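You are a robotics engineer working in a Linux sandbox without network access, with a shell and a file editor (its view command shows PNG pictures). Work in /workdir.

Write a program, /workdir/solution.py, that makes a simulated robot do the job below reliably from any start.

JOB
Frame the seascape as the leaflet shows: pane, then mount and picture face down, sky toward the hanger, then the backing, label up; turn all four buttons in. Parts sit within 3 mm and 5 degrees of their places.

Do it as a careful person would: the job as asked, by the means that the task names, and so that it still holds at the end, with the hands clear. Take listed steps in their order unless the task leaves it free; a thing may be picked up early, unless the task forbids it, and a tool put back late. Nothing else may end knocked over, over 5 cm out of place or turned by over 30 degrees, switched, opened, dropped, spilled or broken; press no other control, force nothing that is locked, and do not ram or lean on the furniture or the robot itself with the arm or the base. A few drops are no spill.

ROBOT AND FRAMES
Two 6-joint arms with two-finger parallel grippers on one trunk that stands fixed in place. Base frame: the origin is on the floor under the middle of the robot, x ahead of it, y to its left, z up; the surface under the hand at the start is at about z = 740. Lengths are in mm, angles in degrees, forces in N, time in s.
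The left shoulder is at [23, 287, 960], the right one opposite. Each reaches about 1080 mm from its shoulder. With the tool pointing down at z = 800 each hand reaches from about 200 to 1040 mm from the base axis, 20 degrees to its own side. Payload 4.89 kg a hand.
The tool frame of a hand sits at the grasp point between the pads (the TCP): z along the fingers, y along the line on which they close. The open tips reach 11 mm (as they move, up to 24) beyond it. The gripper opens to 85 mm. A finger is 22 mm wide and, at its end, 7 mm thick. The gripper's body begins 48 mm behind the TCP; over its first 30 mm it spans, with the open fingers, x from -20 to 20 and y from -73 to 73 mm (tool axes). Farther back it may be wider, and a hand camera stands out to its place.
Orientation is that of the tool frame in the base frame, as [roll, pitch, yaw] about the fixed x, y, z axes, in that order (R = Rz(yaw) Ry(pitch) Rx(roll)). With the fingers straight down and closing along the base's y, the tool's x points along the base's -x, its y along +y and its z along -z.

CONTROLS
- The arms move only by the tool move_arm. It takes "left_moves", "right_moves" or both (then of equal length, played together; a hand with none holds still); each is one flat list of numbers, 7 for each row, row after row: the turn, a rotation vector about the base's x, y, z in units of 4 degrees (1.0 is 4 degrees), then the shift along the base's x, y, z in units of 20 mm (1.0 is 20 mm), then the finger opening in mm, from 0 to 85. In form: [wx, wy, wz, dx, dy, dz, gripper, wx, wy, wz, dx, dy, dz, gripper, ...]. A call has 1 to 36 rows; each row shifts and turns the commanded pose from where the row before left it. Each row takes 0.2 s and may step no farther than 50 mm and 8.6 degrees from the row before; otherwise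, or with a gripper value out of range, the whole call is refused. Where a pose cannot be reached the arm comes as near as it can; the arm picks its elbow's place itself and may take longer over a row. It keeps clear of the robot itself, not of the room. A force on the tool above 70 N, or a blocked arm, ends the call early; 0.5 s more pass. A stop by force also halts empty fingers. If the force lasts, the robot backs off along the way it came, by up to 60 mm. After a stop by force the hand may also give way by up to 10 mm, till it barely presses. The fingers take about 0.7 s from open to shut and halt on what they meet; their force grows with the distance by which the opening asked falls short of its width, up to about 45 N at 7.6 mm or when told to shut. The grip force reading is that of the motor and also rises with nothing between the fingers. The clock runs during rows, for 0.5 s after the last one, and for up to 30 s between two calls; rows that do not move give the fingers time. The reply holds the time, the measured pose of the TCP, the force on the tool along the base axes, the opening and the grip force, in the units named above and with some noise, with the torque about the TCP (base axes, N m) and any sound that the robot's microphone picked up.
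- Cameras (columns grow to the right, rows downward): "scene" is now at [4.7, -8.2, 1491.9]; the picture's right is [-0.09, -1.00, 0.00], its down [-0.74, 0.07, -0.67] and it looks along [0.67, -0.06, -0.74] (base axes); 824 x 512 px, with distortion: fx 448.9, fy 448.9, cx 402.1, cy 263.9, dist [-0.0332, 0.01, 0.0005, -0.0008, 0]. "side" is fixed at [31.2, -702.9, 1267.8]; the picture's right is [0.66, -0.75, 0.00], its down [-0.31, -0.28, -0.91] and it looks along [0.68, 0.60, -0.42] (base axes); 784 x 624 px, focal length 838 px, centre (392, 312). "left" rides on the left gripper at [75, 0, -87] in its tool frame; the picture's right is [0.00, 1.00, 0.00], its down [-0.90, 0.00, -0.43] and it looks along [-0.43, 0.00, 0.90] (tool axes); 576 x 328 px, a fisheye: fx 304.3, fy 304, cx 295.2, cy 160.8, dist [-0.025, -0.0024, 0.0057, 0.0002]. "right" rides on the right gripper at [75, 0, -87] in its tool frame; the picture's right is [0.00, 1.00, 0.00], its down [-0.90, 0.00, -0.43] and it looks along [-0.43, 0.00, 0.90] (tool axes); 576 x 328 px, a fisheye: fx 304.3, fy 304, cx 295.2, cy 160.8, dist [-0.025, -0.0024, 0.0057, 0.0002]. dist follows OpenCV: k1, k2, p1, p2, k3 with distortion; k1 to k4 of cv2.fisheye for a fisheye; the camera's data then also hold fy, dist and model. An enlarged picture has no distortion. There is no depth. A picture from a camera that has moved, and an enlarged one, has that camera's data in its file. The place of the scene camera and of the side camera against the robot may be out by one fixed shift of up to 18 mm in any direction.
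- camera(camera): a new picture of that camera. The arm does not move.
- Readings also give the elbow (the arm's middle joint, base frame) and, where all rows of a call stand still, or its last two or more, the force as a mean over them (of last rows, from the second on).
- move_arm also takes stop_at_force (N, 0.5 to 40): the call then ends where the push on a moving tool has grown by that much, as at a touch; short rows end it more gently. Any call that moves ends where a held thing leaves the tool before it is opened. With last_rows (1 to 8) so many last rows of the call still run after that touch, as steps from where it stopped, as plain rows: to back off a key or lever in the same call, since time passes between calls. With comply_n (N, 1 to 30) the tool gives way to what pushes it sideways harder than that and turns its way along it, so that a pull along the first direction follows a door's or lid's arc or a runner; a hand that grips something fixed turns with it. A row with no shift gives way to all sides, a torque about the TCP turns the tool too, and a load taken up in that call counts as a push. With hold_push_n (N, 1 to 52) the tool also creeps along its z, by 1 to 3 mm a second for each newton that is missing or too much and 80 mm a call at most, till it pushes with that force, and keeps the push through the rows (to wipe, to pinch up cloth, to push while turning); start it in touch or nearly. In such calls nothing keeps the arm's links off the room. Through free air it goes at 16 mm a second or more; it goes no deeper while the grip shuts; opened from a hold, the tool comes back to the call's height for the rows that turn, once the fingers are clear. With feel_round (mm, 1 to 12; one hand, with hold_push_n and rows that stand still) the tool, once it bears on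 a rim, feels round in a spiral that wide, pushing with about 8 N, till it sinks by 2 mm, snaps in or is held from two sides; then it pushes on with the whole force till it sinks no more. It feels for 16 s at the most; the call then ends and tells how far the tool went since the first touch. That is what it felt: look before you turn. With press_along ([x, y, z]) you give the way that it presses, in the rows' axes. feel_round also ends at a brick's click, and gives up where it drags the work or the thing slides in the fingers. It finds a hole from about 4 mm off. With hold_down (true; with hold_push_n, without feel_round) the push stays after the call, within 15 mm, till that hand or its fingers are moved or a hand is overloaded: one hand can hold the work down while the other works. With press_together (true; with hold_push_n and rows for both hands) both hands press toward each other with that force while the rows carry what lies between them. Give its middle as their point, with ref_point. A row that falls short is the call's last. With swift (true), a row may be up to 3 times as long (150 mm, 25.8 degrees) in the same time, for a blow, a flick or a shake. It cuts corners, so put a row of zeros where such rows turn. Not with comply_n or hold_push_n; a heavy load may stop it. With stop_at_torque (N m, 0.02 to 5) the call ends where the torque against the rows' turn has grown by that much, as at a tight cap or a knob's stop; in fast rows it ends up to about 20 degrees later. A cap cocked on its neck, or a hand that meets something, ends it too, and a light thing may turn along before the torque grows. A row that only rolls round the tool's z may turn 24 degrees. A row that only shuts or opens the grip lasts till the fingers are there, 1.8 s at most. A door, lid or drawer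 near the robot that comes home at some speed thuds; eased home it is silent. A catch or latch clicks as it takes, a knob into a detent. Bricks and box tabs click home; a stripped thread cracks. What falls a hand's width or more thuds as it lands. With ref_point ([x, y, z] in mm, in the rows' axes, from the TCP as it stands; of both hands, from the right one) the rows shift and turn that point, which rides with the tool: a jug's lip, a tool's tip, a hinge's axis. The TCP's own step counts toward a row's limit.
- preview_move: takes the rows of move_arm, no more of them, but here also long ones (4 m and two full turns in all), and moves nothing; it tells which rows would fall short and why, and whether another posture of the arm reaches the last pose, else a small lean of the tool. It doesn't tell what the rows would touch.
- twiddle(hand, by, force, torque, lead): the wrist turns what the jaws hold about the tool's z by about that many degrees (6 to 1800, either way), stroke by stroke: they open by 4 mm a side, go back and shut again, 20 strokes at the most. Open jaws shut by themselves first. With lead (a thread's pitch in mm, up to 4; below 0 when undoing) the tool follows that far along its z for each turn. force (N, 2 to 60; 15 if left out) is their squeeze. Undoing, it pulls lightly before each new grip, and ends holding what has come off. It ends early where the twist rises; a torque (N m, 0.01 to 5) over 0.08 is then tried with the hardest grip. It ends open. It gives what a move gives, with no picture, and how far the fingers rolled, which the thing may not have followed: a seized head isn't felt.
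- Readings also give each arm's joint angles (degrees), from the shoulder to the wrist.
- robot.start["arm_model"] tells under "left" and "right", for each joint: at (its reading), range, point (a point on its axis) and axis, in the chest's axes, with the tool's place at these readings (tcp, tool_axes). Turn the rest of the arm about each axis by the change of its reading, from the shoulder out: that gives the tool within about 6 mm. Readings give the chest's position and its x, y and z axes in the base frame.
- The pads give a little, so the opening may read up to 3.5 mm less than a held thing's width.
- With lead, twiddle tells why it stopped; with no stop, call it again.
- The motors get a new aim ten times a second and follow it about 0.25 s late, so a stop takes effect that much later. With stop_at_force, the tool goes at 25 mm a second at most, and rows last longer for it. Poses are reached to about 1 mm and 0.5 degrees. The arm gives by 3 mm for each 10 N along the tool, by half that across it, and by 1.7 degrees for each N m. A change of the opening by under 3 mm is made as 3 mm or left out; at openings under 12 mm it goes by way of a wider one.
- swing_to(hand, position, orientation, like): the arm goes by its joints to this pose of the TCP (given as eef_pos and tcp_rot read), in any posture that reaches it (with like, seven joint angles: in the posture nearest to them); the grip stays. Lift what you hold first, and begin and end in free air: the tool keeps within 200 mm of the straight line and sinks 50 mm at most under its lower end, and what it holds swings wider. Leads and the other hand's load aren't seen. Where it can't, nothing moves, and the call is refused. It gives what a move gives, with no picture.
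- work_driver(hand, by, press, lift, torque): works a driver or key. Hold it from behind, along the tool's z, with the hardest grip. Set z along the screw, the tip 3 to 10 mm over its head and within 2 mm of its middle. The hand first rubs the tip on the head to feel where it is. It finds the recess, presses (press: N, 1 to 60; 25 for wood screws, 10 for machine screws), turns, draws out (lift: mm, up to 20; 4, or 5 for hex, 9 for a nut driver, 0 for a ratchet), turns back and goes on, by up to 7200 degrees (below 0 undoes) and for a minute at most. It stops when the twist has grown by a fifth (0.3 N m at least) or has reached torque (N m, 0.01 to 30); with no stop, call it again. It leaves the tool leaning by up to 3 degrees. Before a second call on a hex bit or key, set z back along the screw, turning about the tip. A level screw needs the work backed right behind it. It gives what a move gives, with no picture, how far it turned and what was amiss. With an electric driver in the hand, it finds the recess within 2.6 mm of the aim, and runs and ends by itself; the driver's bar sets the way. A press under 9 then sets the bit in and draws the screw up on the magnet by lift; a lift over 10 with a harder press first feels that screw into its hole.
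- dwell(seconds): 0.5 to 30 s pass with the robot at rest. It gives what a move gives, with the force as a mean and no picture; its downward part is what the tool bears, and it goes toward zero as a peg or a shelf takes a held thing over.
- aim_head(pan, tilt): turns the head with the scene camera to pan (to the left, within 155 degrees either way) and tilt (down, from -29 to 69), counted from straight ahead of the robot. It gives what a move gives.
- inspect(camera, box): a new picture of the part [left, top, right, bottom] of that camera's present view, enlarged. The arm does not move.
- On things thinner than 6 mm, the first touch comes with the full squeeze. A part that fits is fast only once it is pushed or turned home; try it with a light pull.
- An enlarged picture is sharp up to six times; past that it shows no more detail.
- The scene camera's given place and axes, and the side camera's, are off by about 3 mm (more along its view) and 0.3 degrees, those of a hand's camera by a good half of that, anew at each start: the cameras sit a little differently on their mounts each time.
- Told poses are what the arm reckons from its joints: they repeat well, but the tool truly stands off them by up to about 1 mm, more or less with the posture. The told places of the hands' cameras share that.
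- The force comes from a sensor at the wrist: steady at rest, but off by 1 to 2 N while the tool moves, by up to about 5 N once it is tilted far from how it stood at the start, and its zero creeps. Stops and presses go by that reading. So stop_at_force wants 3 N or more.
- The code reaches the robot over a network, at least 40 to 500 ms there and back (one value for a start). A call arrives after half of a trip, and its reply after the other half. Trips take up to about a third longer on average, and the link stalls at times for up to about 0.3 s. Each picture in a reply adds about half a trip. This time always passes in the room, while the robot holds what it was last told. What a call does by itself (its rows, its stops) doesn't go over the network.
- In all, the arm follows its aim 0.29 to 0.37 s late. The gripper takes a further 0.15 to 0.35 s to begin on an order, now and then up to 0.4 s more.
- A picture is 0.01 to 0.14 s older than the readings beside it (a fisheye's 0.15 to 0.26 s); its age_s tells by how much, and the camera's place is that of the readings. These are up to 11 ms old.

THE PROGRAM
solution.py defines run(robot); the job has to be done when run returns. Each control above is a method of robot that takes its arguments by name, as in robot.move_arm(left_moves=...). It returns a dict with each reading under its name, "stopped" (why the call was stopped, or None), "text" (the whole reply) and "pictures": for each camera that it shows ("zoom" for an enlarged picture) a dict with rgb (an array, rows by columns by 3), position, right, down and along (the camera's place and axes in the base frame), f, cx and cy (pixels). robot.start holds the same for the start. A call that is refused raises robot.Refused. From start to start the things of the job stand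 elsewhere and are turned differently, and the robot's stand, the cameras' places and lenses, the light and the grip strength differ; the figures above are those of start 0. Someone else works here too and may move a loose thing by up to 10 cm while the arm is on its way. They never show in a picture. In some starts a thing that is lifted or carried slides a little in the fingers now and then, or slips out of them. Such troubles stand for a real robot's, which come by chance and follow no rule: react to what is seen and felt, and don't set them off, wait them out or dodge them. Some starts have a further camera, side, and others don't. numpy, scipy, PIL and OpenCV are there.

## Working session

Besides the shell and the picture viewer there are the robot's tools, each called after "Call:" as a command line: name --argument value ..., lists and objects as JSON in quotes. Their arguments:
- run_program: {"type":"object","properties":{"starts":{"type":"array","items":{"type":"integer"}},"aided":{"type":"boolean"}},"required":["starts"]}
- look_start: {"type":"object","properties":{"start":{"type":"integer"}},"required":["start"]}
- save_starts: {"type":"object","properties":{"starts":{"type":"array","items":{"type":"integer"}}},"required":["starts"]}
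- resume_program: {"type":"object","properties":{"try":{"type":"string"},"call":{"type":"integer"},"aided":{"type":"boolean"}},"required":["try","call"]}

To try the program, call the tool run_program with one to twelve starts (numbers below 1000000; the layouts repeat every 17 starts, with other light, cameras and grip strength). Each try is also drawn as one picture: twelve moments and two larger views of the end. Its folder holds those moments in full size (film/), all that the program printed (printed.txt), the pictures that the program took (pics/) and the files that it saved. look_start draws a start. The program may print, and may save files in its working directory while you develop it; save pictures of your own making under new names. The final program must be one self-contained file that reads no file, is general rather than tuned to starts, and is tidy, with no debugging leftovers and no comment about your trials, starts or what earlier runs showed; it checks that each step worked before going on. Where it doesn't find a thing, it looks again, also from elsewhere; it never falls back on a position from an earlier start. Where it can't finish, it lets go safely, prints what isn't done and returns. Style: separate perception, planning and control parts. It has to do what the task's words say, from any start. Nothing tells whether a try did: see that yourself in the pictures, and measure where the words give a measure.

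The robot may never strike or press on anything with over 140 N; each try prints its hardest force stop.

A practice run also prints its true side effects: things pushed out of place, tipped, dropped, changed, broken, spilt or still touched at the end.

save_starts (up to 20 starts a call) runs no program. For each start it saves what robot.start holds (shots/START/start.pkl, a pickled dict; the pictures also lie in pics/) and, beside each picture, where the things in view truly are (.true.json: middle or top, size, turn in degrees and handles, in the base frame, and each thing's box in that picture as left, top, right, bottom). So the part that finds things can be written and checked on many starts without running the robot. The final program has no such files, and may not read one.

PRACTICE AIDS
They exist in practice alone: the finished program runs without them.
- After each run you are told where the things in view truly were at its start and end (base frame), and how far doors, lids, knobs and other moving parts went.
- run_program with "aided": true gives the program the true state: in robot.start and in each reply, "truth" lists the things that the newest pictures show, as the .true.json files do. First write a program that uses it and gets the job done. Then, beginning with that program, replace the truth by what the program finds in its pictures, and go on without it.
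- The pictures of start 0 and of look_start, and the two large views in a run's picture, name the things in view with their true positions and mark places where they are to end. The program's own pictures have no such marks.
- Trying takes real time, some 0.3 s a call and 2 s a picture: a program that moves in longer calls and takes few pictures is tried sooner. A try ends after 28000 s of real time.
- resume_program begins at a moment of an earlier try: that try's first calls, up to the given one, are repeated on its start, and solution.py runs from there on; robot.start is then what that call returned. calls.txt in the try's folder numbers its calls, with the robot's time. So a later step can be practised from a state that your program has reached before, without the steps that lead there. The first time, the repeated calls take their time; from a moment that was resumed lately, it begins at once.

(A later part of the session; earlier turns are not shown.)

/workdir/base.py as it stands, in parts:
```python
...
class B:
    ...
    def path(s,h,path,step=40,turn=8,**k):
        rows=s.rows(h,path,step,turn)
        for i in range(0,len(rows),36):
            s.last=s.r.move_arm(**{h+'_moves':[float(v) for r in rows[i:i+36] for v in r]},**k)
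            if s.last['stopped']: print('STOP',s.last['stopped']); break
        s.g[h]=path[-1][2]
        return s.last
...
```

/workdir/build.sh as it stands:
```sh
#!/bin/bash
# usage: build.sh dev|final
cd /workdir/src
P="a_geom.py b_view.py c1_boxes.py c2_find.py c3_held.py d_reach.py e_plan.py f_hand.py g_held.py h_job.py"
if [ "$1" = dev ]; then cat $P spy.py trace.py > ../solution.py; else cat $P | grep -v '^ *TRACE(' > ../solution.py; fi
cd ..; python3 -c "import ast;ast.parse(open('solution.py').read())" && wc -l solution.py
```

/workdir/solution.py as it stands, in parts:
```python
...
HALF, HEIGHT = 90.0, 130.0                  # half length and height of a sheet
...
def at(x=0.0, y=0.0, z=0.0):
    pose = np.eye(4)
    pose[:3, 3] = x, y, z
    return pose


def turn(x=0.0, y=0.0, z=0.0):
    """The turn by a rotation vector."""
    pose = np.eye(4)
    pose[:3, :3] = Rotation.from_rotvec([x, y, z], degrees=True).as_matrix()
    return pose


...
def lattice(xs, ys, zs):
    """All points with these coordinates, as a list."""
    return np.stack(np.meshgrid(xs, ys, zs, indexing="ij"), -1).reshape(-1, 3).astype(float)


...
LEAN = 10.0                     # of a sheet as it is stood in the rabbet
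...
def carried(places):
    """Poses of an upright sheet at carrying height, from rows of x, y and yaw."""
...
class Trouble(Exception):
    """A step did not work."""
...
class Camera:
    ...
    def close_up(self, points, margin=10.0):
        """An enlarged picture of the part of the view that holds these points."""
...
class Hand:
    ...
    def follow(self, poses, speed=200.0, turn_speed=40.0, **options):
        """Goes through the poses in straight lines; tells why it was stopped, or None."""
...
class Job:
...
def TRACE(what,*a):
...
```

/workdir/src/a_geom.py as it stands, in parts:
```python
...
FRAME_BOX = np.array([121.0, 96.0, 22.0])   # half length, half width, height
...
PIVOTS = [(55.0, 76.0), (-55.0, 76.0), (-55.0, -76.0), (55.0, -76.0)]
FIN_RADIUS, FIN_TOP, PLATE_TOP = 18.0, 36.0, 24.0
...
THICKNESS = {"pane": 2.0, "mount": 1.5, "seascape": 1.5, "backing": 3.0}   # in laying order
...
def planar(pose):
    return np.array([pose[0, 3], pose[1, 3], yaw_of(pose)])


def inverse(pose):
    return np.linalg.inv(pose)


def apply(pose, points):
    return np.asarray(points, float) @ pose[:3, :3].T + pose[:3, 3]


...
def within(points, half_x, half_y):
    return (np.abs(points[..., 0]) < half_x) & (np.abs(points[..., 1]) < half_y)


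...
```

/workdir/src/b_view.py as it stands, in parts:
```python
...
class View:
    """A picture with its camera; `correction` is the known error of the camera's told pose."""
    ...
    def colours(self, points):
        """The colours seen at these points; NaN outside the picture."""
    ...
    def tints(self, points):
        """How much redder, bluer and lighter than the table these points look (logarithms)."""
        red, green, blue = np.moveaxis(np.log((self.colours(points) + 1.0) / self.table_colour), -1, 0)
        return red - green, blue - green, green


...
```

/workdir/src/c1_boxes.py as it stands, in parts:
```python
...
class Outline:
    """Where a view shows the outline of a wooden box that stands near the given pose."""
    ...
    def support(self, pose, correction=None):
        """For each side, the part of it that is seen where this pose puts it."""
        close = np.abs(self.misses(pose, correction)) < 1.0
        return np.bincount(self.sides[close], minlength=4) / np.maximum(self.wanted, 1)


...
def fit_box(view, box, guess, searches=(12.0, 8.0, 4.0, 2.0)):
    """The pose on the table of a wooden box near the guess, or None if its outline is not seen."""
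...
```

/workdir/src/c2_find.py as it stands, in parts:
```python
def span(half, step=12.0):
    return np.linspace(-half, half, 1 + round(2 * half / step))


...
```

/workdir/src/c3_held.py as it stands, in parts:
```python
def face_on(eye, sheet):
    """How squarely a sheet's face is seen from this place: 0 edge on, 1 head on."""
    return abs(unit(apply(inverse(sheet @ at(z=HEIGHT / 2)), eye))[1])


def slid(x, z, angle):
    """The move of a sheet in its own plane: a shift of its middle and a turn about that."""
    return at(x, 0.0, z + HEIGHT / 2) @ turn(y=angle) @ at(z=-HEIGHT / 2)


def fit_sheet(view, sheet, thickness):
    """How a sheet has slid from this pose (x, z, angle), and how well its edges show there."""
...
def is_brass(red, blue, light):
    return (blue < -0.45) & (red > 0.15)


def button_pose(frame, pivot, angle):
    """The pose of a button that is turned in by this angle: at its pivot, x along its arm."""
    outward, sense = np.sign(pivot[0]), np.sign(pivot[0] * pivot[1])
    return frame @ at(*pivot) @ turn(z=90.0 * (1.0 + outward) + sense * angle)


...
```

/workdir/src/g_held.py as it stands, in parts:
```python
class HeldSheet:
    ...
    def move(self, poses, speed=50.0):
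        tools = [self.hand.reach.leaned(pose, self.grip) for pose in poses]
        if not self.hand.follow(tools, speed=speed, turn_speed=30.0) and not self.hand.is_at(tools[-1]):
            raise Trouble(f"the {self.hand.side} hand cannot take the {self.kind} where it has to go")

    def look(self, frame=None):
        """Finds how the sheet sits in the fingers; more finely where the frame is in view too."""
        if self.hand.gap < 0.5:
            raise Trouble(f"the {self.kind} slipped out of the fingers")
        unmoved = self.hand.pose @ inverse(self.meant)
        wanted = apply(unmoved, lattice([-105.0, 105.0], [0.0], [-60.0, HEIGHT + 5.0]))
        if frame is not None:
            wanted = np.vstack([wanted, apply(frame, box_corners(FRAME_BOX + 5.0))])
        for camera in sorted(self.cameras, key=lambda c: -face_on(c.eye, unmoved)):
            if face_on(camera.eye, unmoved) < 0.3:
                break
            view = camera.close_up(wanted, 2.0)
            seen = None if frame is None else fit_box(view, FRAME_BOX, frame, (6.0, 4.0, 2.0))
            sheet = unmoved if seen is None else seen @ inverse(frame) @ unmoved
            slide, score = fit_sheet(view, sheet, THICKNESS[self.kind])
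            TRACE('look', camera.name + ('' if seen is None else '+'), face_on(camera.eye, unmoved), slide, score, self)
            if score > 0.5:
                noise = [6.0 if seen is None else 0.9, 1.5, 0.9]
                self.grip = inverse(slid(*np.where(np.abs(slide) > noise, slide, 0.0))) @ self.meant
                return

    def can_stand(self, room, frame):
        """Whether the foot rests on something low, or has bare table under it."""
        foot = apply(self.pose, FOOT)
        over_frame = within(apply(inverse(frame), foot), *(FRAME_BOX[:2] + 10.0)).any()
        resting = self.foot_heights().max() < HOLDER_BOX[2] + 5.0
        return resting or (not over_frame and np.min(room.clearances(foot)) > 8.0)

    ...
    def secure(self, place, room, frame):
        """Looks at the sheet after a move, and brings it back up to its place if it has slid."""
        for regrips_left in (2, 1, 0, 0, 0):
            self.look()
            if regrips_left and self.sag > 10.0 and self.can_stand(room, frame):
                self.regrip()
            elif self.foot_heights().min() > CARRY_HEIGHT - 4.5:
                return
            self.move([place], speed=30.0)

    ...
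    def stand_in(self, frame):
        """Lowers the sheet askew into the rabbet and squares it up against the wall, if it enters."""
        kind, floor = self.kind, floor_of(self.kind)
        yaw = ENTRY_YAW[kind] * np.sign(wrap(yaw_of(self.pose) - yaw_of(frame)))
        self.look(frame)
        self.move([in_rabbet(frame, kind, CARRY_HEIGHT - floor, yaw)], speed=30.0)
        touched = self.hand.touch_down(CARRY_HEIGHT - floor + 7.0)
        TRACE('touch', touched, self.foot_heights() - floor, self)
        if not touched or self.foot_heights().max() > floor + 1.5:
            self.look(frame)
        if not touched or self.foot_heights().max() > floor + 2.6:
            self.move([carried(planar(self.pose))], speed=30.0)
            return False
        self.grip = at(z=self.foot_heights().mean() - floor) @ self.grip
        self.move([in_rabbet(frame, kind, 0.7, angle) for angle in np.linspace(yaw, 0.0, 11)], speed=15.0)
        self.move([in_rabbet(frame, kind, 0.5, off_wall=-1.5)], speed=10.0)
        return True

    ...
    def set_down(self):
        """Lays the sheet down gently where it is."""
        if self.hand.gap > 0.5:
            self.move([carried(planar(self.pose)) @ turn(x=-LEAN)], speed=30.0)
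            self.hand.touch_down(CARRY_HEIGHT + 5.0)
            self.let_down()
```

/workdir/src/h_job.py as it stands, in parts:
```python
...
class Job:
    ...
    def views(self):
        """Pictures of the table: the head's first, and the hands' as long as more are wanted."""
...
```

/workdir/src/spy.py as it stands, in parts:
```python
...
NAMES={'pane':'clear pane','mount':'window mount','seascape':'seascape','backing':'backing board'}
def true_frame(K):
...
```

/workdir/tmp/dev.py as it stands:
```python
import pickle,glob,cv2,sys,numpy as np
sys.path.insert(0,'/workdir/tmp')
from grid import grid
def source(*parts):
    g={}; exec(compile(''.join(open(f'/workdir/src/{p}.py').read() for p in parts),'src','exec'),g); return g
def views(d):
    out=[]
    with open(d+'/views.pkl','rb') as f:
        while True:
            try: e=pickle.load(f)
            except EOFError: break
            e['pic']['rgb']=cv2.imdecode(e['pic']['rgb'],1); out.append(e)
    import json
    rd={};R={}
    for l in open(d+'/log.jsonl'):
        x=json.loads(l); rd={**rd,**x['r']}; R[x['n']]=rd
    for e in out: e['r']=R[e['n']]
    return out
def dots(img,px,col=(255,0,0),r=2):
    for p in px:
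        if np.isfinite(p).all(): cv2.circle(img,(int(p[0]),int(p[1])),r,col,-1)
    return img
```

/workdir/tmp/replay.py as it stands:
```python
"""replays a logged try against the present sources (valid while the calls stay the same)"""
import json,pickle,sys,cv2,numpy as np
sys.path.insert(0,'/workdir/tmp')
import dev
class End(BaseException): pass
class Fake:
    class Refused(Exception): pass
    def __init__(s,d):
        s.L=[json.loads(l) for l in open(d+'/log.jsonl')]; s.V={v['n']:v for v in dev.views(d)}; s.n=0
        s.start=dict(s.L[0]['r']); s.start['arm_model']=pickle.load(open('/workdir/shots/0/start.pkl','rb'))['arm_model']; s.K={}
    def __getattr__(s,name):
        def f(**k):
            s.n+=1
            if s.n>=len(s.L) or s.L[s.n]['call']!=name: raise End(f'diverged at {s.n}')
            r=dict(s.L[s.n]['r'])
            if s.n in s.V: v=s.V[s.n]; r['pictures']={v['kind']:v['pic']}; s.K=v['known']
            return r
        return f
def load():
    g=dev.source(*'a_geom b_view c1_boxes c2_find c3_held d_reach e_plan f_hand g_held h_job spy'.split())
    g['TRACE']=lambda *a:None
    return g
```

```bash
cd /workdir && cat > tmp/t10.py <<'E'
import sys,pickle; sys.path.insert(0,'/workdir/tmp')
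from replay import *
g=load(); globals().update({k:v for k,v in g.items() if not k.startswith('__')})
E=pickle.load(open('tmp/plusA.pkl','rb'))+pickle.load(open('tmp/plusB.pkl','rb'))
rows=[]
for e in E:
    v=View(e['pic'],inverse(e['told'])@e['pose']); F=e['frame']; u=e['u']; TF=true_frame(e['K'])
    seen=fit_box(v,FRAME_BOX,F,(6.,4.,2.))
    # truth, in the working arm's own frame of reference
    c=apply(F@inverse(TF),e['K'][NAMES[e['kind']]]['centre']); tr=apply(inverse(u),c)-[0,0,65]
    a,_=fit_sheet(v,u,THICKNESS[e['kind']])
    if seen is None: print(e['d'][-2:],e['n'],e['kind'][:4],e['cam'][:2],'None',a.round(1),tr.round(1)); continue
    b,_=fit_sheet(v,seen@inverse(F)@u,THICKNESS[e['kind']])
    sup=Outline(v,FRAME_BOX,seen,2.).support(seen)
    rows.append((tr[0],a[0]-tr[0],b[0]-tr[0],a[1]-tr[2],b[1]-tr[2]))
    if abs(b[0]-tr[0])>1.4 or np.abs(planar(inverse(F)@seen)[:2]).max()>2.8: print(e['d'][-2:],e['n'],e['kind'][:4],e['cam'][:2],'shift',planar(inverse(F)@seen).round(1),'sup',sup.round(1),'raw',a[:2].round(1),'reg',b[:2].round(1),'true',tr[[0,2]].round(1))
r=np.array(rows); print(len(r),'rms: true x, raw x, reg x, raw z, reg z',np.sqrt((r**2).mean(0)).round(2),'max',np.abs(r).max(0).round(1),'mean',r.mean(0).round(2))
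E
python3 tmp/t10.py
```

```text
40 164 seas le shift [ 1.3 -6.   0. ] sup [0.5 1.  0.8 0. ] raw [-0.  1.] reg [ 5.5 -3.5] true [0.5 0.5]
40 221 back ri shift [-0.1  1.3 -0.1] sup [1.  0.  0.5 1. ] raw [ 1.  -0.5] reg [-0.5 -1. ] true [1.4 0.3]
41 107 moun ri shift [-2.8  2.4 -0.1] sup [1.  0.  0.8 1. ] raw [ 0.  -4.5] reg [ 1.5 -6.5] true [-1.4 -6.3]
41 213 back ri shift [-3.   2.  -0.1] sup [1.  0.  0.3 1. ] raw [0. 1.] reg [ 1.5 -1. ] true [-1.1  0.3]
41 216 back ri shift [-2.9  2.  -0.1] sup [1.  0.  0.3 1. ] raw [ 0. -3.] reg [ 1.5 -4.5] true [-0.8 -4.2]
42 rms: true x, raw x, reg x, raw z, reg z [1.38 0.82 1.22 0.78 1.12] max [3.2 1.6 5.  1.8 4. ] mean [ 0.37  0.14  0.33 -0.03 -0.65]
```

```bash
cd /workdir && python3 - <<'E'
def sub(path, old, new, count=1):
    s=open(path).read(); assert old in s, (path, old); open(path,'w').write(s.replace(old,new,count))
s=open('src/g_held.py').read()
a=s.index('    def look(self'); b=s.index('    def can_stand')
s=s[:a]+'''    def look(self):
        """Finds how the sheet sits in the fingers, with the camera that faces it best."""
        if self.hand.gap < 0.5:
            raise Trouble(f"the {self.kind} slipped out of the fingers")
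        unmoved = self.hand.pose @ inverse(self.meant)
        around = apply(unmoved, lattice([-105.0, 105.0], [0.0], [-60.0, HEIGHT + 5.0]))
        for camera in sorted(self.cameras, key=lambda c: -face_on(c.eye, unmoved)):
            if face_on(camera.eye, unmoved) < 0.3:
                return
            slide, score = fit_sheet(camera.close_up(around, 2.0), unmoved, THICKNESS[self.kind])
            TRACE('look', camera.name, face_on(camera.eye, unmoved), slide, score, self)
            if score > 0.5:
                slide = np.where(np.abs(slide) > SLIDE_NOISE, slide, 0.0)
                self.grip = inverse(slid(*slide)) @ self.meant
                return

'''+s[b:]
s=s.replace('''        self.look(frame)
        self.move([in_rabbet''','''        self.move([in_rabbet''').replace('self.look(frame)','self.look()')
s=s.replace('''            self.move([carried(planar(self.pose)) @ turn(x=-LEAN)], speed=30.0)
            self.hand.touch_down''','''            self.hand.follow([carried(planar(self.pose)) @ turn(x=-LEAN) @ self.grip], speed=30.0)
            self.hand.touch_down''')
open('src/g_held.py','w').write(s)
sub('src/c3_held.py','''def face_on(''','''SLIDE_NOISE = [2.0, 1.5, 0.9]   # what fit_sheet may show of a sheet that has not slid


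def face_on(''')
E
cat > src/inject.py <<'E'
_n={}
def _once(k):
    _n[k]=_n.get(k,0)+1; return _n[k]==1
_survey=Job.survey
def _s(self,kind):
    room=_survey(self,kind)
    if kind=='pane' and _once(kind): self.holders[kind]=at(25,-30)@self.holders[kind]@turn(z=8)
    if kind=='mount' and _once(kind): self.frame=at(-45,50)@self.frame@turn(z=12)
    if kind=='seascape' and _once(kind): self.frame=at(8,-14)@self.frame@turn(z=-4)
    if kind=='backing' and _once(kind): self.holders[kind]=at(-12,9)@self.holders[kind]@turn(z=-8)
    return room
Job.survey=_s
_tb=Job.turn_buttons
def _t(self):
    if _once('b'): self.frame=at(40,60)@self.frame@turn(z=15)
    return _tb(self)
Job.turn_buttons=_t
_ff=find_frame
def find_frame(view):
    _n['ff']=_n.get('ff',0)+1
    return None if _n['ff']==1 else _ff(view)
_fs=find_sheets
def find_sheets(view,kinds,frame,empty):
    if 'mount' in kinds and 'pane' not in kinds and view.picture.get('model')!='fisheye' and _n.get('mount',0)==0: return {}
    return _fs(view,kinds,frame,empty)
E
./build.sh dev && cat src/inject.py >> solution.py
```

```text
1344 solution.py
```

Call:
run_program --starts '[48,49,50]' --aided true

```text
start 48: the program ran to its end; ended at 659 s after 311 calls; force stops 0; side effects: none; picture: runs/014_start48/film.png
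truly, at the start (base frame, mm): picture frame middle [789.0, -56.0, 753.0], turned -13.0 degrees; clear pane middle [654.0, -340.0, 813.0], turned -125.0 degrees; window mount middle [673.0, 173.0, 813.0], turned -118.0 degrees; seascape middle [806.0, -347.0, 813.0], turned -82.0 degrees; backing board middle [811.0, 273.0, 813.0], turned -122.0 degrees; slotted holder middle [653.0, -339.0, 753.0], turned -125.0 degrees; near left turn button middle [733.0, -110.0, 766.0], turned to 0.0 degrees (shut 0.0, open 90.0); near right turn button middle [816.0, -129.0, 766.0], turned to 0.0 degrees (shut 0.0, open 90.0); slotted holder middle [804.0, -347.0, 753.0], turned -82.0 degrees; far left turn button middle [767.0, 38.0, 766.0], turned to 0.0 degrees (shut 0.0, open 90.0)
truly, at the end (base frame, mm): picture frame middle [794.0, -50.0, 753.0], turned -13.0 degrees; clear pane middle [795.0, -40.0, 754.0], turned -13.0 degrees; window mount middle [797.0, -39.0, 755.0], turned -13.0 degrees; seascape middle [796.0, -40.0, 757.0], turned -13.0 degrees; backing board middle [795.0, -39.0, 760.0], turned -13.0 degrees
truly, parts that move: near left turn button turns from 0 (shut) to 90 (open) degrees: 0 at the start, 0 to 90 on the way, 90 at the end; near right turn button turns from 0 (shut) to 90 (open) degrees: 0 at the start, 0 to 90 on the way, 90 at the end; far left turn button turns from 0 (shut) to 90 (open) degrees: 0 at the start, 0 to 90 on the way, 90 at the end; far right turn button turns from 0 (shut) to 90 (open) degrees: 0 at the start, 0 to 90 on the way, 90 at the end
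Trying again: the pane's holder is not where it was seen
Trying again: the backing's holder is not where it was seen
The seascape is framed.

start 49: the program ran to its end; ended at 583 s after 294 calls; force stops 0; side effects: none; picture: runs/014_start49/film.png
truly, at the start (base frame, mm): picture frame middle [656.0, 6.0, 753.0], turned -21.0 degrees; clear pane middle [606.0, -270.0, 813.0], turned -70.0 degrees; window mount middle [572.0, 315.0, 813.0], turned -119.0 degrees; seascape middle [752.0, -268.0, 813.0], turned -102.0 degrees; backing board middle [723.0, 254.0, 813.0], turned -116.0 degrees; slotted holder middle [570.0, 316.0, 753.0], turned -119.0 degrees; far left turn button middle [647.0, 102.0, 766.0], turned to 0.0 degrees (shut 0.0, open 90.0); near left turn button middle [593.0, -40.0, 766.0], turned to 0.0 degrees (shut 0.0, open 90.0); slotted holder middle [604.0, -271.0, 753.0], turned -70.0 degrees; near right turn button middle [673.0, -70.0, 766.0], turned to 0.0 degrees (shut 0.0, open 90.0); slotted holder middle [723.0, 254.0, 753.0], turned -116.0 degrees; far right turn button middle [727.0, 72.0, 766.0], turned to 0.0 degrees (shut 0.0, open 90.0); slotted holder middle [750.0, -268.0, 753.0], turned -102.0 degrees
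truly, at the end (base frame, mm): picture frame middle [659.0, 7.0, 753.0], turned -21.0 degrees; clear pane middle [662.0, 17.0, 754.0], turned -21.0 degrees; window mount middle [664.0, 18.0, 755.0], turned -21.0 degrees; seascape middle [662.0, 18.0, 757.0], turned -21.0 degrees; backing board middle [663.0, 17.0, 760.0], turned -21.0 degrees; slotted holder middle [571.0, 315.0, 753.0], turned -119.0 degrees
truly, parts that move: far left turn button turns from 0 (shut) to 90 (open) degrees: 0 at the start, 0 to 90 on the way, 90 at the end; near left turn button turns from 0 (shut) to 90 (open) degrees: 0 at the start, 0 to 90 on the way, 90 at the end; near right turn button turns from 0 (shut) to 90 (open) degrees: 0 at the start, 0 to 90 on the way, 90 at the end; far right turn button turns from 0 (shut) to 90 (open) degrees: 0 at the start, 0 to 90 on the way, 90 at the end
Trying again: the pane's holder is not where it was seen
Trying again: the backing's holder is not where it was seen
The seascape is framed.

start 50: the program ran to its end; ended at 739 s after 364 calls; force stops 0; side effects: none; picture: runs/014_start50/film.png
truly, at the start (base frame, mm): picture frame middle [819.0, -47.0, 753.0], turned 29.0 degrees; clear pane middle [742.0, -368.0, 813.0], turned -111.0 degrees; window mount middle [703.0, 230.0, 813.0], turned -90.0 degrees; seascape middle [915.0, -307.0, 813.0], turned -91.0 degrees; backing board middle [836.0, 226.0, 813.0], turned -108.0 degrees; slotted holder middle [701.0, 230.0, 753.0], turned -90.0 degrees; far left turn button middle [739.0, 7.0, 766.0], turned to 0.0 degrees (shut 0.0, open 90.0); slotted holder middle [836.0, 226.0, 753.0], turned -108.0 degrees; far right turn button middle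 [813.0, 49.0, 766.0], turned to 0.0 degrees (shut 0.0, open 90.0); slotted holder middle [740.0, -367.0, 753.0], turned -111.0 degrees; near left turn button middle [814.0, -125.0, 766.0], turned to 0.0 degrees (shut 0.0, open 90.0)
truly, at the end (base frame, mm): picture frame middle [780.0, -22.0, 753.0], turned 29.0 degrees; clear pane middle [775.0, -13.0, 754.0], turned 29.0 degrees; window mount middle [774.0, -13.0, 755.0], turned 29.0 degrees; seascape middle [775.0, -12.0, 757.0], turned 29.0 degrees; backing board middle [774.0, -13.0, 760.0], turned 29.0 degrees
truly, parts that move: far left turn button turns from 0 (shut) to 90 (open) degrees: 0 at the start, 0 to 90 on the way, 90 at the end; far right turn button turns from 0 (shut) to 90 (open) degrees: 0 at the start, 0 to 90 on the way, 90 at the end; near left turn button turns from 0 (shut) to 90 (open) degrees: 0 at the start, 0 to 90 on the way, 90 at the end; near right turn button turns from 0 (shut) to 90 (open) degrees: 0 at the start, 0 to 90 on the way, 90 at the end
Trying again: the backing's holder is not where it was seen
The seascape is framed.
```

```bash
cd /workdir; for s in 48 49 50; do echo == $s; grep -E " (holder|frame|survey|touch) " runs/014_start$s/trace.txt | cut -d' ' -f2- | cut -c1-90 | tr '\n' ';' | sed 's/frame /f /g; s/survey/S/g; s/holder/H/g; s/seascape/sea/g; s/backing/back/g'; echo; done; python3 tmp/trace.py runs/014_start* | cut -c1-150
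```

```text
== 48
f left [-0.5 -0.6 0.0];f right [-0.2 0.3 -0.1];S mount 1.00[-0 -3 -2] sea 0.82[-1 -2 -2] back 0.94[4 -1 2] pane 1.00[-2 2 1];H pane None;S mount 0.99[-0 -3 -2] sea 0.82[-1 -2 -2] back 0.94[4 -1 2] pane 1.00[-2 2 1];H pane [0.4 -0.6 0.2];f right [-0.3 0.4 -0.1];touch pane True [0.1 0.1];f right [-0.2 0.2 -0.1];S ;S ;S mount 0.85[3 -1 -2] sea 1.00[7 1 2] back 0.83[-0 6 2];S mount 0.94[3 -1 -2] back 0.96[2 2 2];H mount [0.5 0.1 0.1];f left None;f scene None;f right None;f left [-0.2 -0.6 0.1];touch mount True [-1.7 -1.0];f left [-0.4 -0.7 0.1];S sea 1.00[-0 2 -2] back 1.00[4 -1 -2];H sea [-0.0 -0.2 0.2];f right [-0.4 0.2 -0.1];f right [-0.4 0.4 -0.1];touch sea True [0.5 -0.1];f right [-0.3 0.7 -0.1];S back 1.00[4 -1 -2];H back None;S back 1.00[4 -1 -2];H back [1.3 -0.8 -0.3];f left [-0.4 -0.4 0.1];touch back True [1.8 1.2];f left [-0.2 -0.7 0.1];f left None;f left [-0.1 -0.8 0.1];f left [-0.2 -0.7 0.1];f left [-0.2 -0.5 -0.0];f left [-0.4 -0.7 0.2];f right [-0.2 -0.3 -0.0];f right [-0.2 0.5 -0.2];
== 49
f left [-0.6 -0.1 0.1];f right [0.3 1.4 0.3];S mount 0.99[2 -3 -1] sea 0.98[-0 0 2] back 1.00[-4 4 -0] pane 0.99[-7 -3 -2];H pane None;S mount 0.99[2 -3 -1] sea 0.98[-0 0 2] back 1.00[1 2 -0] pane 0.96[-6 0 -6];H pane [-1.1 2.7 -0.4];f right [0.3 1.5 0.2];touch pane True [-0.2 0.4];f right [0.7 1.5 0.2];S ;S ;S mount 1.00[2 -3 -1] sea 1.00[-0 0 6] back 1.00[-2 0 -0];H mount [0.4 -0.9 -0.2];f left None;f scene None;f right None;f left [-0.6 -0.3 0.0];touch mount True [1.3 1.0];f left [-1.0 -0.0 0.1];S sea 1.00[-0 0 -2] back 1.00[-4 4 -0];H sea [-1.1 1.5 -0.3];f right [0.5 1.7 0.2];f right [0.4 1.5 0.1];touch sea True [-0.2 -0.2];f right [0.7 1.8 0.3];S back 1.00[-4 4 -0];H back None;S back 1.00[-4 4 -0];H back [0.0 -1.1 -0.4];f left [-0.5 -0.4 0.1];touch back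 True [2.0 1.4];f left [-0.4 -0.2 0.0];f left None;f left [0.1 -0.0 0.1];f left [-0.8 -0.1 -0.1];f left [-0.5 -0.2 0.1];f left [-0.6 0.1 -0.0];f left [-0.5 -0.1 -0.0];
== 50
f left [0.5 -0.5 -0.0];f right [0.0 -1.0 0.2];S mount 1.00[2 -1 -2] sea 0.97[-1 3 -1] back 0.91[3 -1 -0] pane 1.00[-3 6 -1];f left [0.4 -0.3 0.0];S mount 1.00[2 -1 -2] sea 0.97[3 3 -1] back 0.91[3 -1 -0] pane 1.00[-3 6 -1];H pane [0.7 0.4 -0.2];f right [-0.2 -1.1 -0.0];touch pane True [0.6 -0.1];f right [0.3 -0.7 -0.0];S ;S ;S mount 1.00[2 -1 -2] sea 0.81[-57 -6 23] back 0.76[-9 8 20];H mount [0.4 0.9 -0.4];f left None;f scene None;f right None;f left [0.1 -0.2 -0.2];touch mount True [1.1 0.8];f left [0.6 -0.1 0.0];S sea 1.00[-1 3 -1] back 1.00[-3 1 -0];H sea [1.2 -0.3 0.2];f right [-0.2 -0.8 0.1];f right [-0.1 -0.9 0.1];touch sea True [-0.0 -0.3];f right [0.4 -0.5 0.0];S back 1.00[-3 1 -0];H back None;S back 1.00[-3 1 -0];H back [0.1 1.2 0.0];f left [0.4 -0.3 -0.1];touch back True [0.2 -0.1];f left [0.7 -0.1 -0.0];f left None;f left [-0.1 -0.1 -0.0];f left [0.1 -0.3 -0.2];f left [0.0 -0.3 -0.1];f left [0.3 -0.4 -0.0];f left [0.8 -0.3 -0.3];f left [0.7 -0.3 -0.1];f left [0.3 -0.6 0.1];f left [0.4 -0.4 0.0];f right [0.1 -0.8 0.1];f right [0.3 -1.1 -0.1];
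== runs/014_start48
   172 356.5 look seascape slid [-0. -0. 25.] -> [-1. -0. 28.] [778.0, 909.0] gap 2.1
== runs/014_start49
== runs/014_start50
   37 76.3 frame picture frame moved [818.0, -48.0, 753.0] [783.0, -29.0, 753.0] 29.0
   300 609.5 buttons picture frame moved [774.0, -22.0, 753.0] [780.0, -23.0, 753.0] 29.0
```

```bash
cd /workdir && grep buttons runs/014_start50/trace.txt; grep -c buttons runs/01[234]_*/trace.txt | sed 's/runs.//; s/.trace.txt//' | tr '\n' ' '; python3 - <<'E'
import json
for l in open('runs/014_start50/log.jsonl'):
    d=json.loads(l); r=d['r']
    if 286<=d['n']<=330 and 'left_eef_pos' in r:
        print(d['n'],list(d['args']),r['left_eef_pos'],r['left_tcp_rot'][2],r['left_force'],r['left_moment'][2],r['left_finger_gap'],r['left_joint angles'][3],r['left_joint angles'][6],(r['stopped'] or '')[:60])
E
```

```text
#273 buttons [1, 2, 0, 1][0.0, 0.0, 0.0, 0.0]
#284 buttons [4, 4, 1, 88][90.0, 0.0, 0.0, 0.0]
#295 buttons [4, 4, 78, 88][90.0, 90.0, 0.0, 0.0]
#305 buttons [6, 4, 80, 88][90.0, 90.0, 0.0, 0.0]
#316 buttons [4, 4, 79, 88][90.0, 90.0, 0.0, 0.0]
#327 buttons [2, 2, 86, 88][90.0, 90.0, 0.0, 0.0]
#338 buttons [86, 4, 91, 76][90.0, 90.0, 90.0, 0.0]
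#349 buttons [88, 4, 86, 88][90.0, 90.0, 90.0, 0.0]
#352 buttons [90, 2, 79, 89][90.0, 90.0, 90.0, 0.0]
#363 buttons [90, 86, 84, 88][90.0, 90.0, 90.0, 90.0]
012_start0:5 012_start12:6 012_start19:0 012_start29:6 012_start5:6 012_start9:5 013_start19:5 013_start35:5 013_start37:5 013_start38:5 013_start40:5 013_start41:5 013_start42:5 013_start44:5 013_start45:5 013_start47:5 014_start48:6 014_start49:5 014_start50:10 286 ['stop_at_force'] [770.2, 72.6, 790.1] 28.9 [-0.6, 1.3, -0.5] 0.0 20.4 66.8 -134.9 
287 [] [770.3, 72.7, 790.3] 29.0 [-0.1, 1.6, -0.3] 0.03 3.2 66.8 -134.8 
288 ['hold_push_n'] [770.3, 72.6, 790.3] 29.0 [-5.4, 3.7, 17.6] 0.05 3.2 66.8 -134.8 
289 ['hold_push_n'] [793.7, 65.7, 790.4] 119.4 [-3.7, 1.1, 14.2] -0.27 3.2 60.4 -44.2 
290 [] [793.6, 65.7, 790.4] 119.4 [-1.7, 0.3, 5.5] -0.25 3.2 60.6 -44.2 
291 [] [793.6, 65.7, 790.4] 119.3 [0.2, 1.1, -0.7] 0.0 16.0 60.6 -44.4 
292 [] [793.3, 66.8, 931.3] 119.8 [0.1, 1.0, -0.5] 0.0 16.0 52.6 -43.9 
293 [] [793.2, 65.4, 934.7] 119.3 [-0.5, 1.1, -0.8] -0.02 16.0 52.0 -44.3 
294 [] [732.6, 5.1, 935.2] 157.9 [-0.2, 1.4, -0.8] -0.01 84.8 58.6 -0.2 
296 [] [790.6, 63.3, 815.2] 107.4 [-0.2, 0.9, 0.1] 0.0 20.0 59.5 -56.0 
297 ['stop_at_force'] [790.3, 63.2, 790.2] 107.4 [0.0, 1.2, -0.3] 0.01 20.0 60.5 -56.0 
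298 [] [790.2, 63.2, 790.3] 107.4 [0.5, 1.7, 0.1] 0.0 3.2 60.5 -56.0 
299 ['hold_push_n'] [790.2, 63.1, 790.3] 107.4 [-4.9, 4.1, 16.1] 0.01 3.2 60.5 -56.0 
300 ['hold_push_n'] [794.9, 63.8, 790.1] 119.3 [-3.0, -2.0, 13.9] -0.55 3.2 59.5 -44.4 
301 [] [795.1, 64.7, 790.0] 119.6 [-1.8, -1.1, 5.8] -0.33 3.2 59.7 -44.1 
302 [] [795.1, 64.7, 790.0] 119.4 [-0.6, 1.4, -0.4] 0.0 16.0 59.7 -44.3 
303 [] [794.8, 65.6, 932.9] 120.3 [-0.7, 1.0, -1.1] -0.01 16.0 51.2 -43.3 
304 [] [731.7, 4.9, 934.8] 158.1 [-0.2, 1.5, -0.5] -0.01 85.2 59.3 0.0 
306 [] [792.4, 63.4, 814.4] 108.6 [-0.2, 1.6, -0.4] 0.01 20.4 59.3 -54.9 
307 ['stop_at_force'] [792.6, 63.4, 789.9] 108.6 [-0.3, 1.4, -0.4] 0.0 20.4 60.1 -54.9 
308 [] [792.6, 63.4, 789.9] 108.6 [0.0, 1.6, -0.4] 0.01 3.2 60.2 -54.9 
309 ['hold_push_n'] [792.5, 63.4, 789.9] 108.6 [-5.5, 3.5, 17.4] 0.03 3.2 60.2 -54.9 
310 ['hold_push_n'] [795.2, 64.5, 789.7] 118.8 [-0.6, 0.4, 14.2] -0.71 3.6 59.6 -44.9 
311 [] [794.8, 64.9, 789.7] 119.2 [-0.2, 1.0, 5.6] -0.46 3.2 59.8 -44.5 
312 [] [794.7, 64.9, 789.7] 119.0 [-0.6, 1.4, -0.2] -0.01 16.0 59.8 -44.7 
313 [] [794.4, 66.1, 931.8] 120.0 [0.2, 2.1, -0.7] -0.01 16.0 51.6 -43.7 
314 [] [794.3, 64.9, 935.2] 118.9 [-0.4, 1.6, -0.1] 0.0 16.0 51.1 -44.8 
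315 [] [733.4, 3.9, 935.3] 158.0 [-0.3, 1.2, -0.8] -0.01 85.2 58.2 0.0 
317 [] [791.1, 64.4, 814.9] 107.6 [0.0, 1.9, -0.5] 0.0 20.4 59.3 -55.9 
318 ['stop_at_force'] [791.0, 64.1, 790.0] 107.6 [-0.8, 1.6, -0.4] 0.01 20.4 60.3 -55.9 
319 [] [790.9, 64.1, 789.9] 107.6 [-0.9, 1.3, 0.2] 0.0 3.2 60.3 -55.9 
320 ['hold_push_n'] [790.9, 64.1, 789.9] 107.6 [-5.8, 3.4, 17.2] 0.01 3.2 60.3 -55.9 
321 ['hold_push_n'] [794.3, 65.4, 789.9] 118.7 [-5.8, 1.0, 13.6] -0.5 3.2 59.6 -45.0 
322 [] [794.4, 65.8, 789.8] 119.1 [-1.5, 0.4, 3.1] -0.33 3.2 59.8 -44.6 
323 [] [794.4, 65.8, 789.8] 118.9 [0.0, 1.6, -0.1] 0.0 16.0 59.8 -44.9 
324 [] [794.4, 66.7, 932.5] 119.4 [0.0, 1.0, -0.8] 0.0 16.0 51.5 -44.4 
325 [] [794.3, 65.7, 934.5] 119.4 [0.0, 1.6, 0.2] 0.0 16.0 51.1 -44.4 
326 [] [734.8, -32.8, 935.0] -152.3 [-0.1, 1.8, -0.3] -0.01 85.2 51.9 52.1 
328 [] [777.7, -97.6, 815.6] 28.9 [-0.2, 1.4, 0.1] 0.02 19.6 34.6 -123.9 
329 ['stop_at_force'] [777.5, -97.7, 790.5] 28.9 [-0.2, 1.3, -0.3] 0.01 19.6 36.0 -123.9 
330 [] [777.5, -97.7, 790.4] 28.8 [-0.5, 1.7, -0.4] -0.05 3.2 36.0 -124.0 
```

```bash
cd /workdir && cat > tmp/t11.py <<'E'
import sys,pickle,glob; sys.path.insert(0,'/workdir/tmp')
from replay import *
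g=load(); globals().update({k:v for k,v in g.items() if not k.startswith('__')})
out=[]
for d in sorted(glob.glob('runs/01[234]_*')):
    ns=[int(l.split()[0][1:]) for l in open(d+'/trace.txt') if ' buttons ' in l]
    for v in dev.views(d):
        if v['n'] in ns:
            view=View(v['pic']); TF=true_frame(v['known']); F=fit_box(view,FRAME_BOX,TF)
            tr=[]
            for p in PIVOTS:
                b=min((x for n,x in v['known'].items() if 'button' in n),key=lambda x:np.linalg.norm(apply(TF,[*p,0])[:2]-x['pivot'][:2])); tr.append(b['now'])
            out.append(dict(d=d,n=v['n'],pic=v['pic'],F=F,tr=tr))
pickle.dump(out,open('tmp/buttons.pkl','wb')); print(len(out))
tiles=[]
for e in out:
    if e['d'].endswith('50') and e['n'] in(295,338):
        view=View(e['pic'])
        for p in PIVOTS:
            P=apply(e['F']@at(*p),lattice(np.arange(-34,34,.35),np.arange(-34,34,.35),[PLATE_TOP])); n=int(len(P)**.5)
            im=np.nan_to_num(view.colours(P)).reshape(n,n,3).astype(np.uint8); m=is_brass(*view.tints(P)).reshape(n,n)
            tiles.append(np.vstack([im[:,:,::-1],np.dstack([m*255]*3).astype(np.uint8)]))
cv2.imwrite('tmp/o.png',np.hstack(tiles))
E
python3 tmp/t11.py
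```

```text
99
```

View /workdir/tmp/o.png

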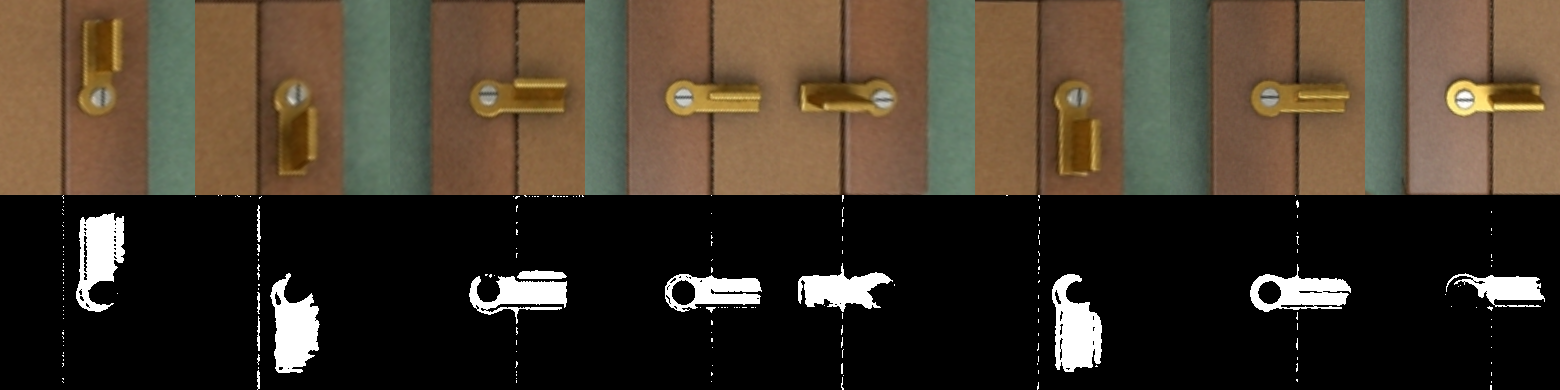

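```bash
cd /workdir && cat > tmp/t12.py <<'E'
import sys,pickle,glob; sys.path.insert(0,'/workdir/tmp')
from replay import *
g=load(); globals().update({k:v for k,v in g.items() if not k.startswith('__')})
E=pickle.load(open('tmp/buttons.pkl','rb'))
R=np.arange(11.,26.,1.); A=np.arange(-20.,111.)
def variant(view,F,p,thr,inner,outer,fin,tol):
    arm=np.vstack([lattice(R,inner,[PLATE_TOP])]+([lattice(R,[0.],[FIN_TOP])] if fin else [])); beside=lattice(R,outer,[PLATE_TOP])
    poses=[button_pose(F,p,a) for a in A]
    def br(P):
        r,b,l=view.tints(np.array([apply(q,P) for q in poses])); return ((b<thr)&(r>0.15)).mean(1)
    s=br(arm)-br(beside)
    return A[s>s.max()-tol].mean(),s.max()
V=[(-.45,[-4,-2,0,2,4],[-9,9],True,.1),(-.38,[-4,-2,0,2,4],[-9,9],True,.1),(-.38,[-4,-2,0,2,4],[-10,-8,8,10],True,.15),(-.38,[-4.5,4.5],[-8,8],True,.1),(-.35,[-4,4],[-9,9],True,.2),(-.38,[-4,4],[-40,40],True,.1)]
res=[[] for _ in V]
for e in E:
    view=View(e['pic'])
    for p,t in zip(PIVOTS,e['tr']):
        for r,v in zip(res,V):
            a,s=variant(view,e['F'],p,*v); r.append((a-t,s))
for r,v in zip(res,V):
    r=np.array(r); print(v,'rms',np.sqrt((r[:,0]**2).mean()).round(1),'range',r[:,0].min().round(),r[:,0].max().round(),'min score',r[:,1].min().round(2))
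E
python3 tmp/t12.py
```

```text
(-0.45, [-4, -2, 0, 2, 4], [-9, 9], True, 0.1) rms 4.9 range -18.0 16.0 min score 0.57
(-0.38, [-4, -2, 0, 2, 4], [-9, 9], True, 0.1) rms 4.8 range -16.0 16.0 min score 0.53
(-0.38, [-4, -2, 0, 2, 4], [-10, -8, 8, 10], True, 0.15) rms 4.3 range -16.0 15.0 min score 0.53
(-0.38, [-4.5, 4.5], [-8, 8], True, 0.1) rms 3.9 range -16.0 14.0 min score 0.47
(-0.35, [-4, 4], [-9, 9], True, 0.2) rms 4.2 range -16.0 14.0 min score 0.5
(-0.38, [-4, 4], [-40, 40], True, 0.1) rms 4.0 range -14.0 12.0 min score 0.87
```

```bash
cd /workdir && cat > tmp/t12.py <<'E'
import sys,pickle,glob; sys.path.insert(0,'/workdir/tmp')
from replay import *
g=load(); globals().update({k:v for k,v in g.items() if not k.startswith('__')})
E=pickle.load(open('tmp/buttons.pkl','rb'))
def variant(view,frame,pivot,thr,w):
    spots = lattice(span(34.0, 1.0), span(34.0, 1.0), [PLATE_TOP])
    spots = apply(frame @ at(*pivot), spots[np.hypot(*spots[:, :2].T) > 10.0])
    sight = view.eye - spots
    rays = spots + np.linspace(0.0, FIN_TOP - PLATE_TOP, 6)[:, None, None] * sight / sight[:, 2:]
    r,b,l=view.tints(spots); brass=(b<thr)&(r>0.15)
    def overlap(angle):
        local = apply(inverse(button_pose(frame, pivot, angle) @ at(FIN_RADIUS)), rays)
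        covered = within(local[0], 9.0, w) | within(local, 9.0, 1.5).any(0)
        return np.sum(covered & brass) / np.sum(covered | brass)
    return max((overlap(a),a) for a in np.arange(-20.,111.,2.))
V=[(-.45,5.),(-.38,5.)]
res=[[] for _ in V]
for e in E:
    view=View(e['pic'])
    for p,t in zip(PIVOTS,e['tr']):
        for r,v in zip(res,V):
            s,a=variant(view,e['F'],p,*v); r.append((a-t,s))
        if abs(a-t)>8: print(e['d'],e['n'],p,t,a,round(s,2),planar(e['F']).round(1))
for r,v in zip(res,V):
    r=np.array(r); print(v,'rms',np.sqrt((r[:,0]**2).mean()).round(1),'range',r[:,0].min().round(),r[:,0].max().round(),'min score',r[:,1].min().round(2))
E
python3 tmp/t12.py | tail -15
```

```text
runs/013_start35 276 (-55.0, 76.0) 90.0 102.0 0.71 [ 735.4   48.3 -160.5]
runs/013_start35 276 (-55.0, -76.0) 90.0 102.0 0.66 [ 735.4   48.3 -160.5]
runs/013_start41 238 (-55.0, 76.0) 0.0 10.0 0.65 [712.5 -71.1 -29.6]
runs/013_start41 248 (-55.0, 76.0) 0.0 10.0 0.68 [712.5 -68.6 -29.2]
runs/013_start41 258 (-55.0, 76.0) 0.0 10.0 0.83 [713.2 -67.8 -29.3]
runs/013_start41 279 (55.0, -76.0) 90.0 80.0 0.68 [713.1 -66.4 -29.4]
runs/013_start42 260 (-55.0, -76.0) 0.0 10.0 0.55 [691.5  -7.9 -88.9]
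runs/013_start42 271 (-55.0, -76.0) 90.0 80.0 0.61 [691.4  -8.2 -88.8]
runs/013_start42 282 (-55.0, -76.0) 90.0 80.0 0.6 [690.7  -8.8 -88.5]
runs/013_start42 293 (-55.0, -76.0) 90.0 78.0 0.64 [691.6  -8.1 -88.8]
runs/014_start48 299 (-55.0, -76.0) 90.0 80.0 0.54 [799.7 -39.5 167.2]
runs/014_start48 310 (55.0, 76.0) 90.0 80.0 0.66 [794.7 -41.7 167.3]
runs/014_start48 310 (55.0, -76.0) 90.0 78.0 0.67 [794.7 -41.7 167.3]
(-0.45, 5.0) rms 4.2 range -12.0 12.0 min score 0.54
(-0.38, 5.0) rms 4.0 range -12.0 12.0 min score 0.51
```

```bash
cd /workdir && cat > tmp/t12.py <<'E'
import sys,pickle,glob,time; sys.path.insert(0,'/workdir/tmp')
from replay import *
g=load(); globals().update({k:v for k,v in g.items() if not k.startswith('__')})
E=pickle.load(open('tmp/buttons.pkl','rb'))
def variant(view,frame,pivot,thr,w):
    step=0.5; side=span(38.0, step)
    spots = apply(frame @ at(*pivot), lattice(side, side, [PLATE_TOP])).reshape(len(side), len(side), 3)
    r,b,l=view.tints(spots); brass=((b<thr)&(r>0.15)).astype(np.float32)
    sight = view.eye - spots[8:-8, 8:-8]
    rays = spots[8:-8, 8:-8] + np.linspace(0.0, FIN_TOP - PLATE_TOP, 5)[:, None, None, None] * sight / sight[..., 2:]
    def likeness(angle):
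        local = apply(inverse(button_pose(frame, pivot, angle)), rays)
        radius = np.hypot(local[0, ..., 0], local[0, ..., 1])
        arm = local - [FIN_RADIUS, 0, 0]
        covered = within(arm[0]+[2,0,0], 11.0, w) | within(arm, 9.0, 1.5).any(0) | (radius < 6.5)
        covered &= radius > 3.5
        return cv2.matchTemplate(brass, covered.astype(np.float32), cv2.TM_CCOEFF_NORMED).max()
    return max((likeness(a),a) for a in np.arange(-20.,111.,2.5))
V=[(-.45,5.),(-.38,5.)]
res=[[] for _ in V]; t0=time.time()
for e in E[::2]:
    view=View(e['pic'])
    for p,t in zip(PIVOTS,e['tr']):
        for r,v in zip(res,V):
            s,a=variant(view,e['F'],p,*v); r.append((a-t,s))
        if abs(a-t)>6: print(e['d'],e['n'],p,t,a,round(s,2),planar(e['F']).round(1))
for r,v in zip(res,V):
    r=np.array(r); print(v,'rms',np.sqrt((r[:,0]**2).mean()).round(1),'range',r[:,0].min().round(),r[:,0].max().round(),'min score',r[:,1].min().round(2))
print((time.time()-t0)/len(res[0])/2)
E
python3 tmp/t12.py | tail -15
```

```text
(-0.45, 5.0) rms 1.9 range -5.0 5.0 min score 0.76
(-0.38, 5.0) rms 2.4 range -5.0 5.0 min score 0.75
0.1370114952325821
```

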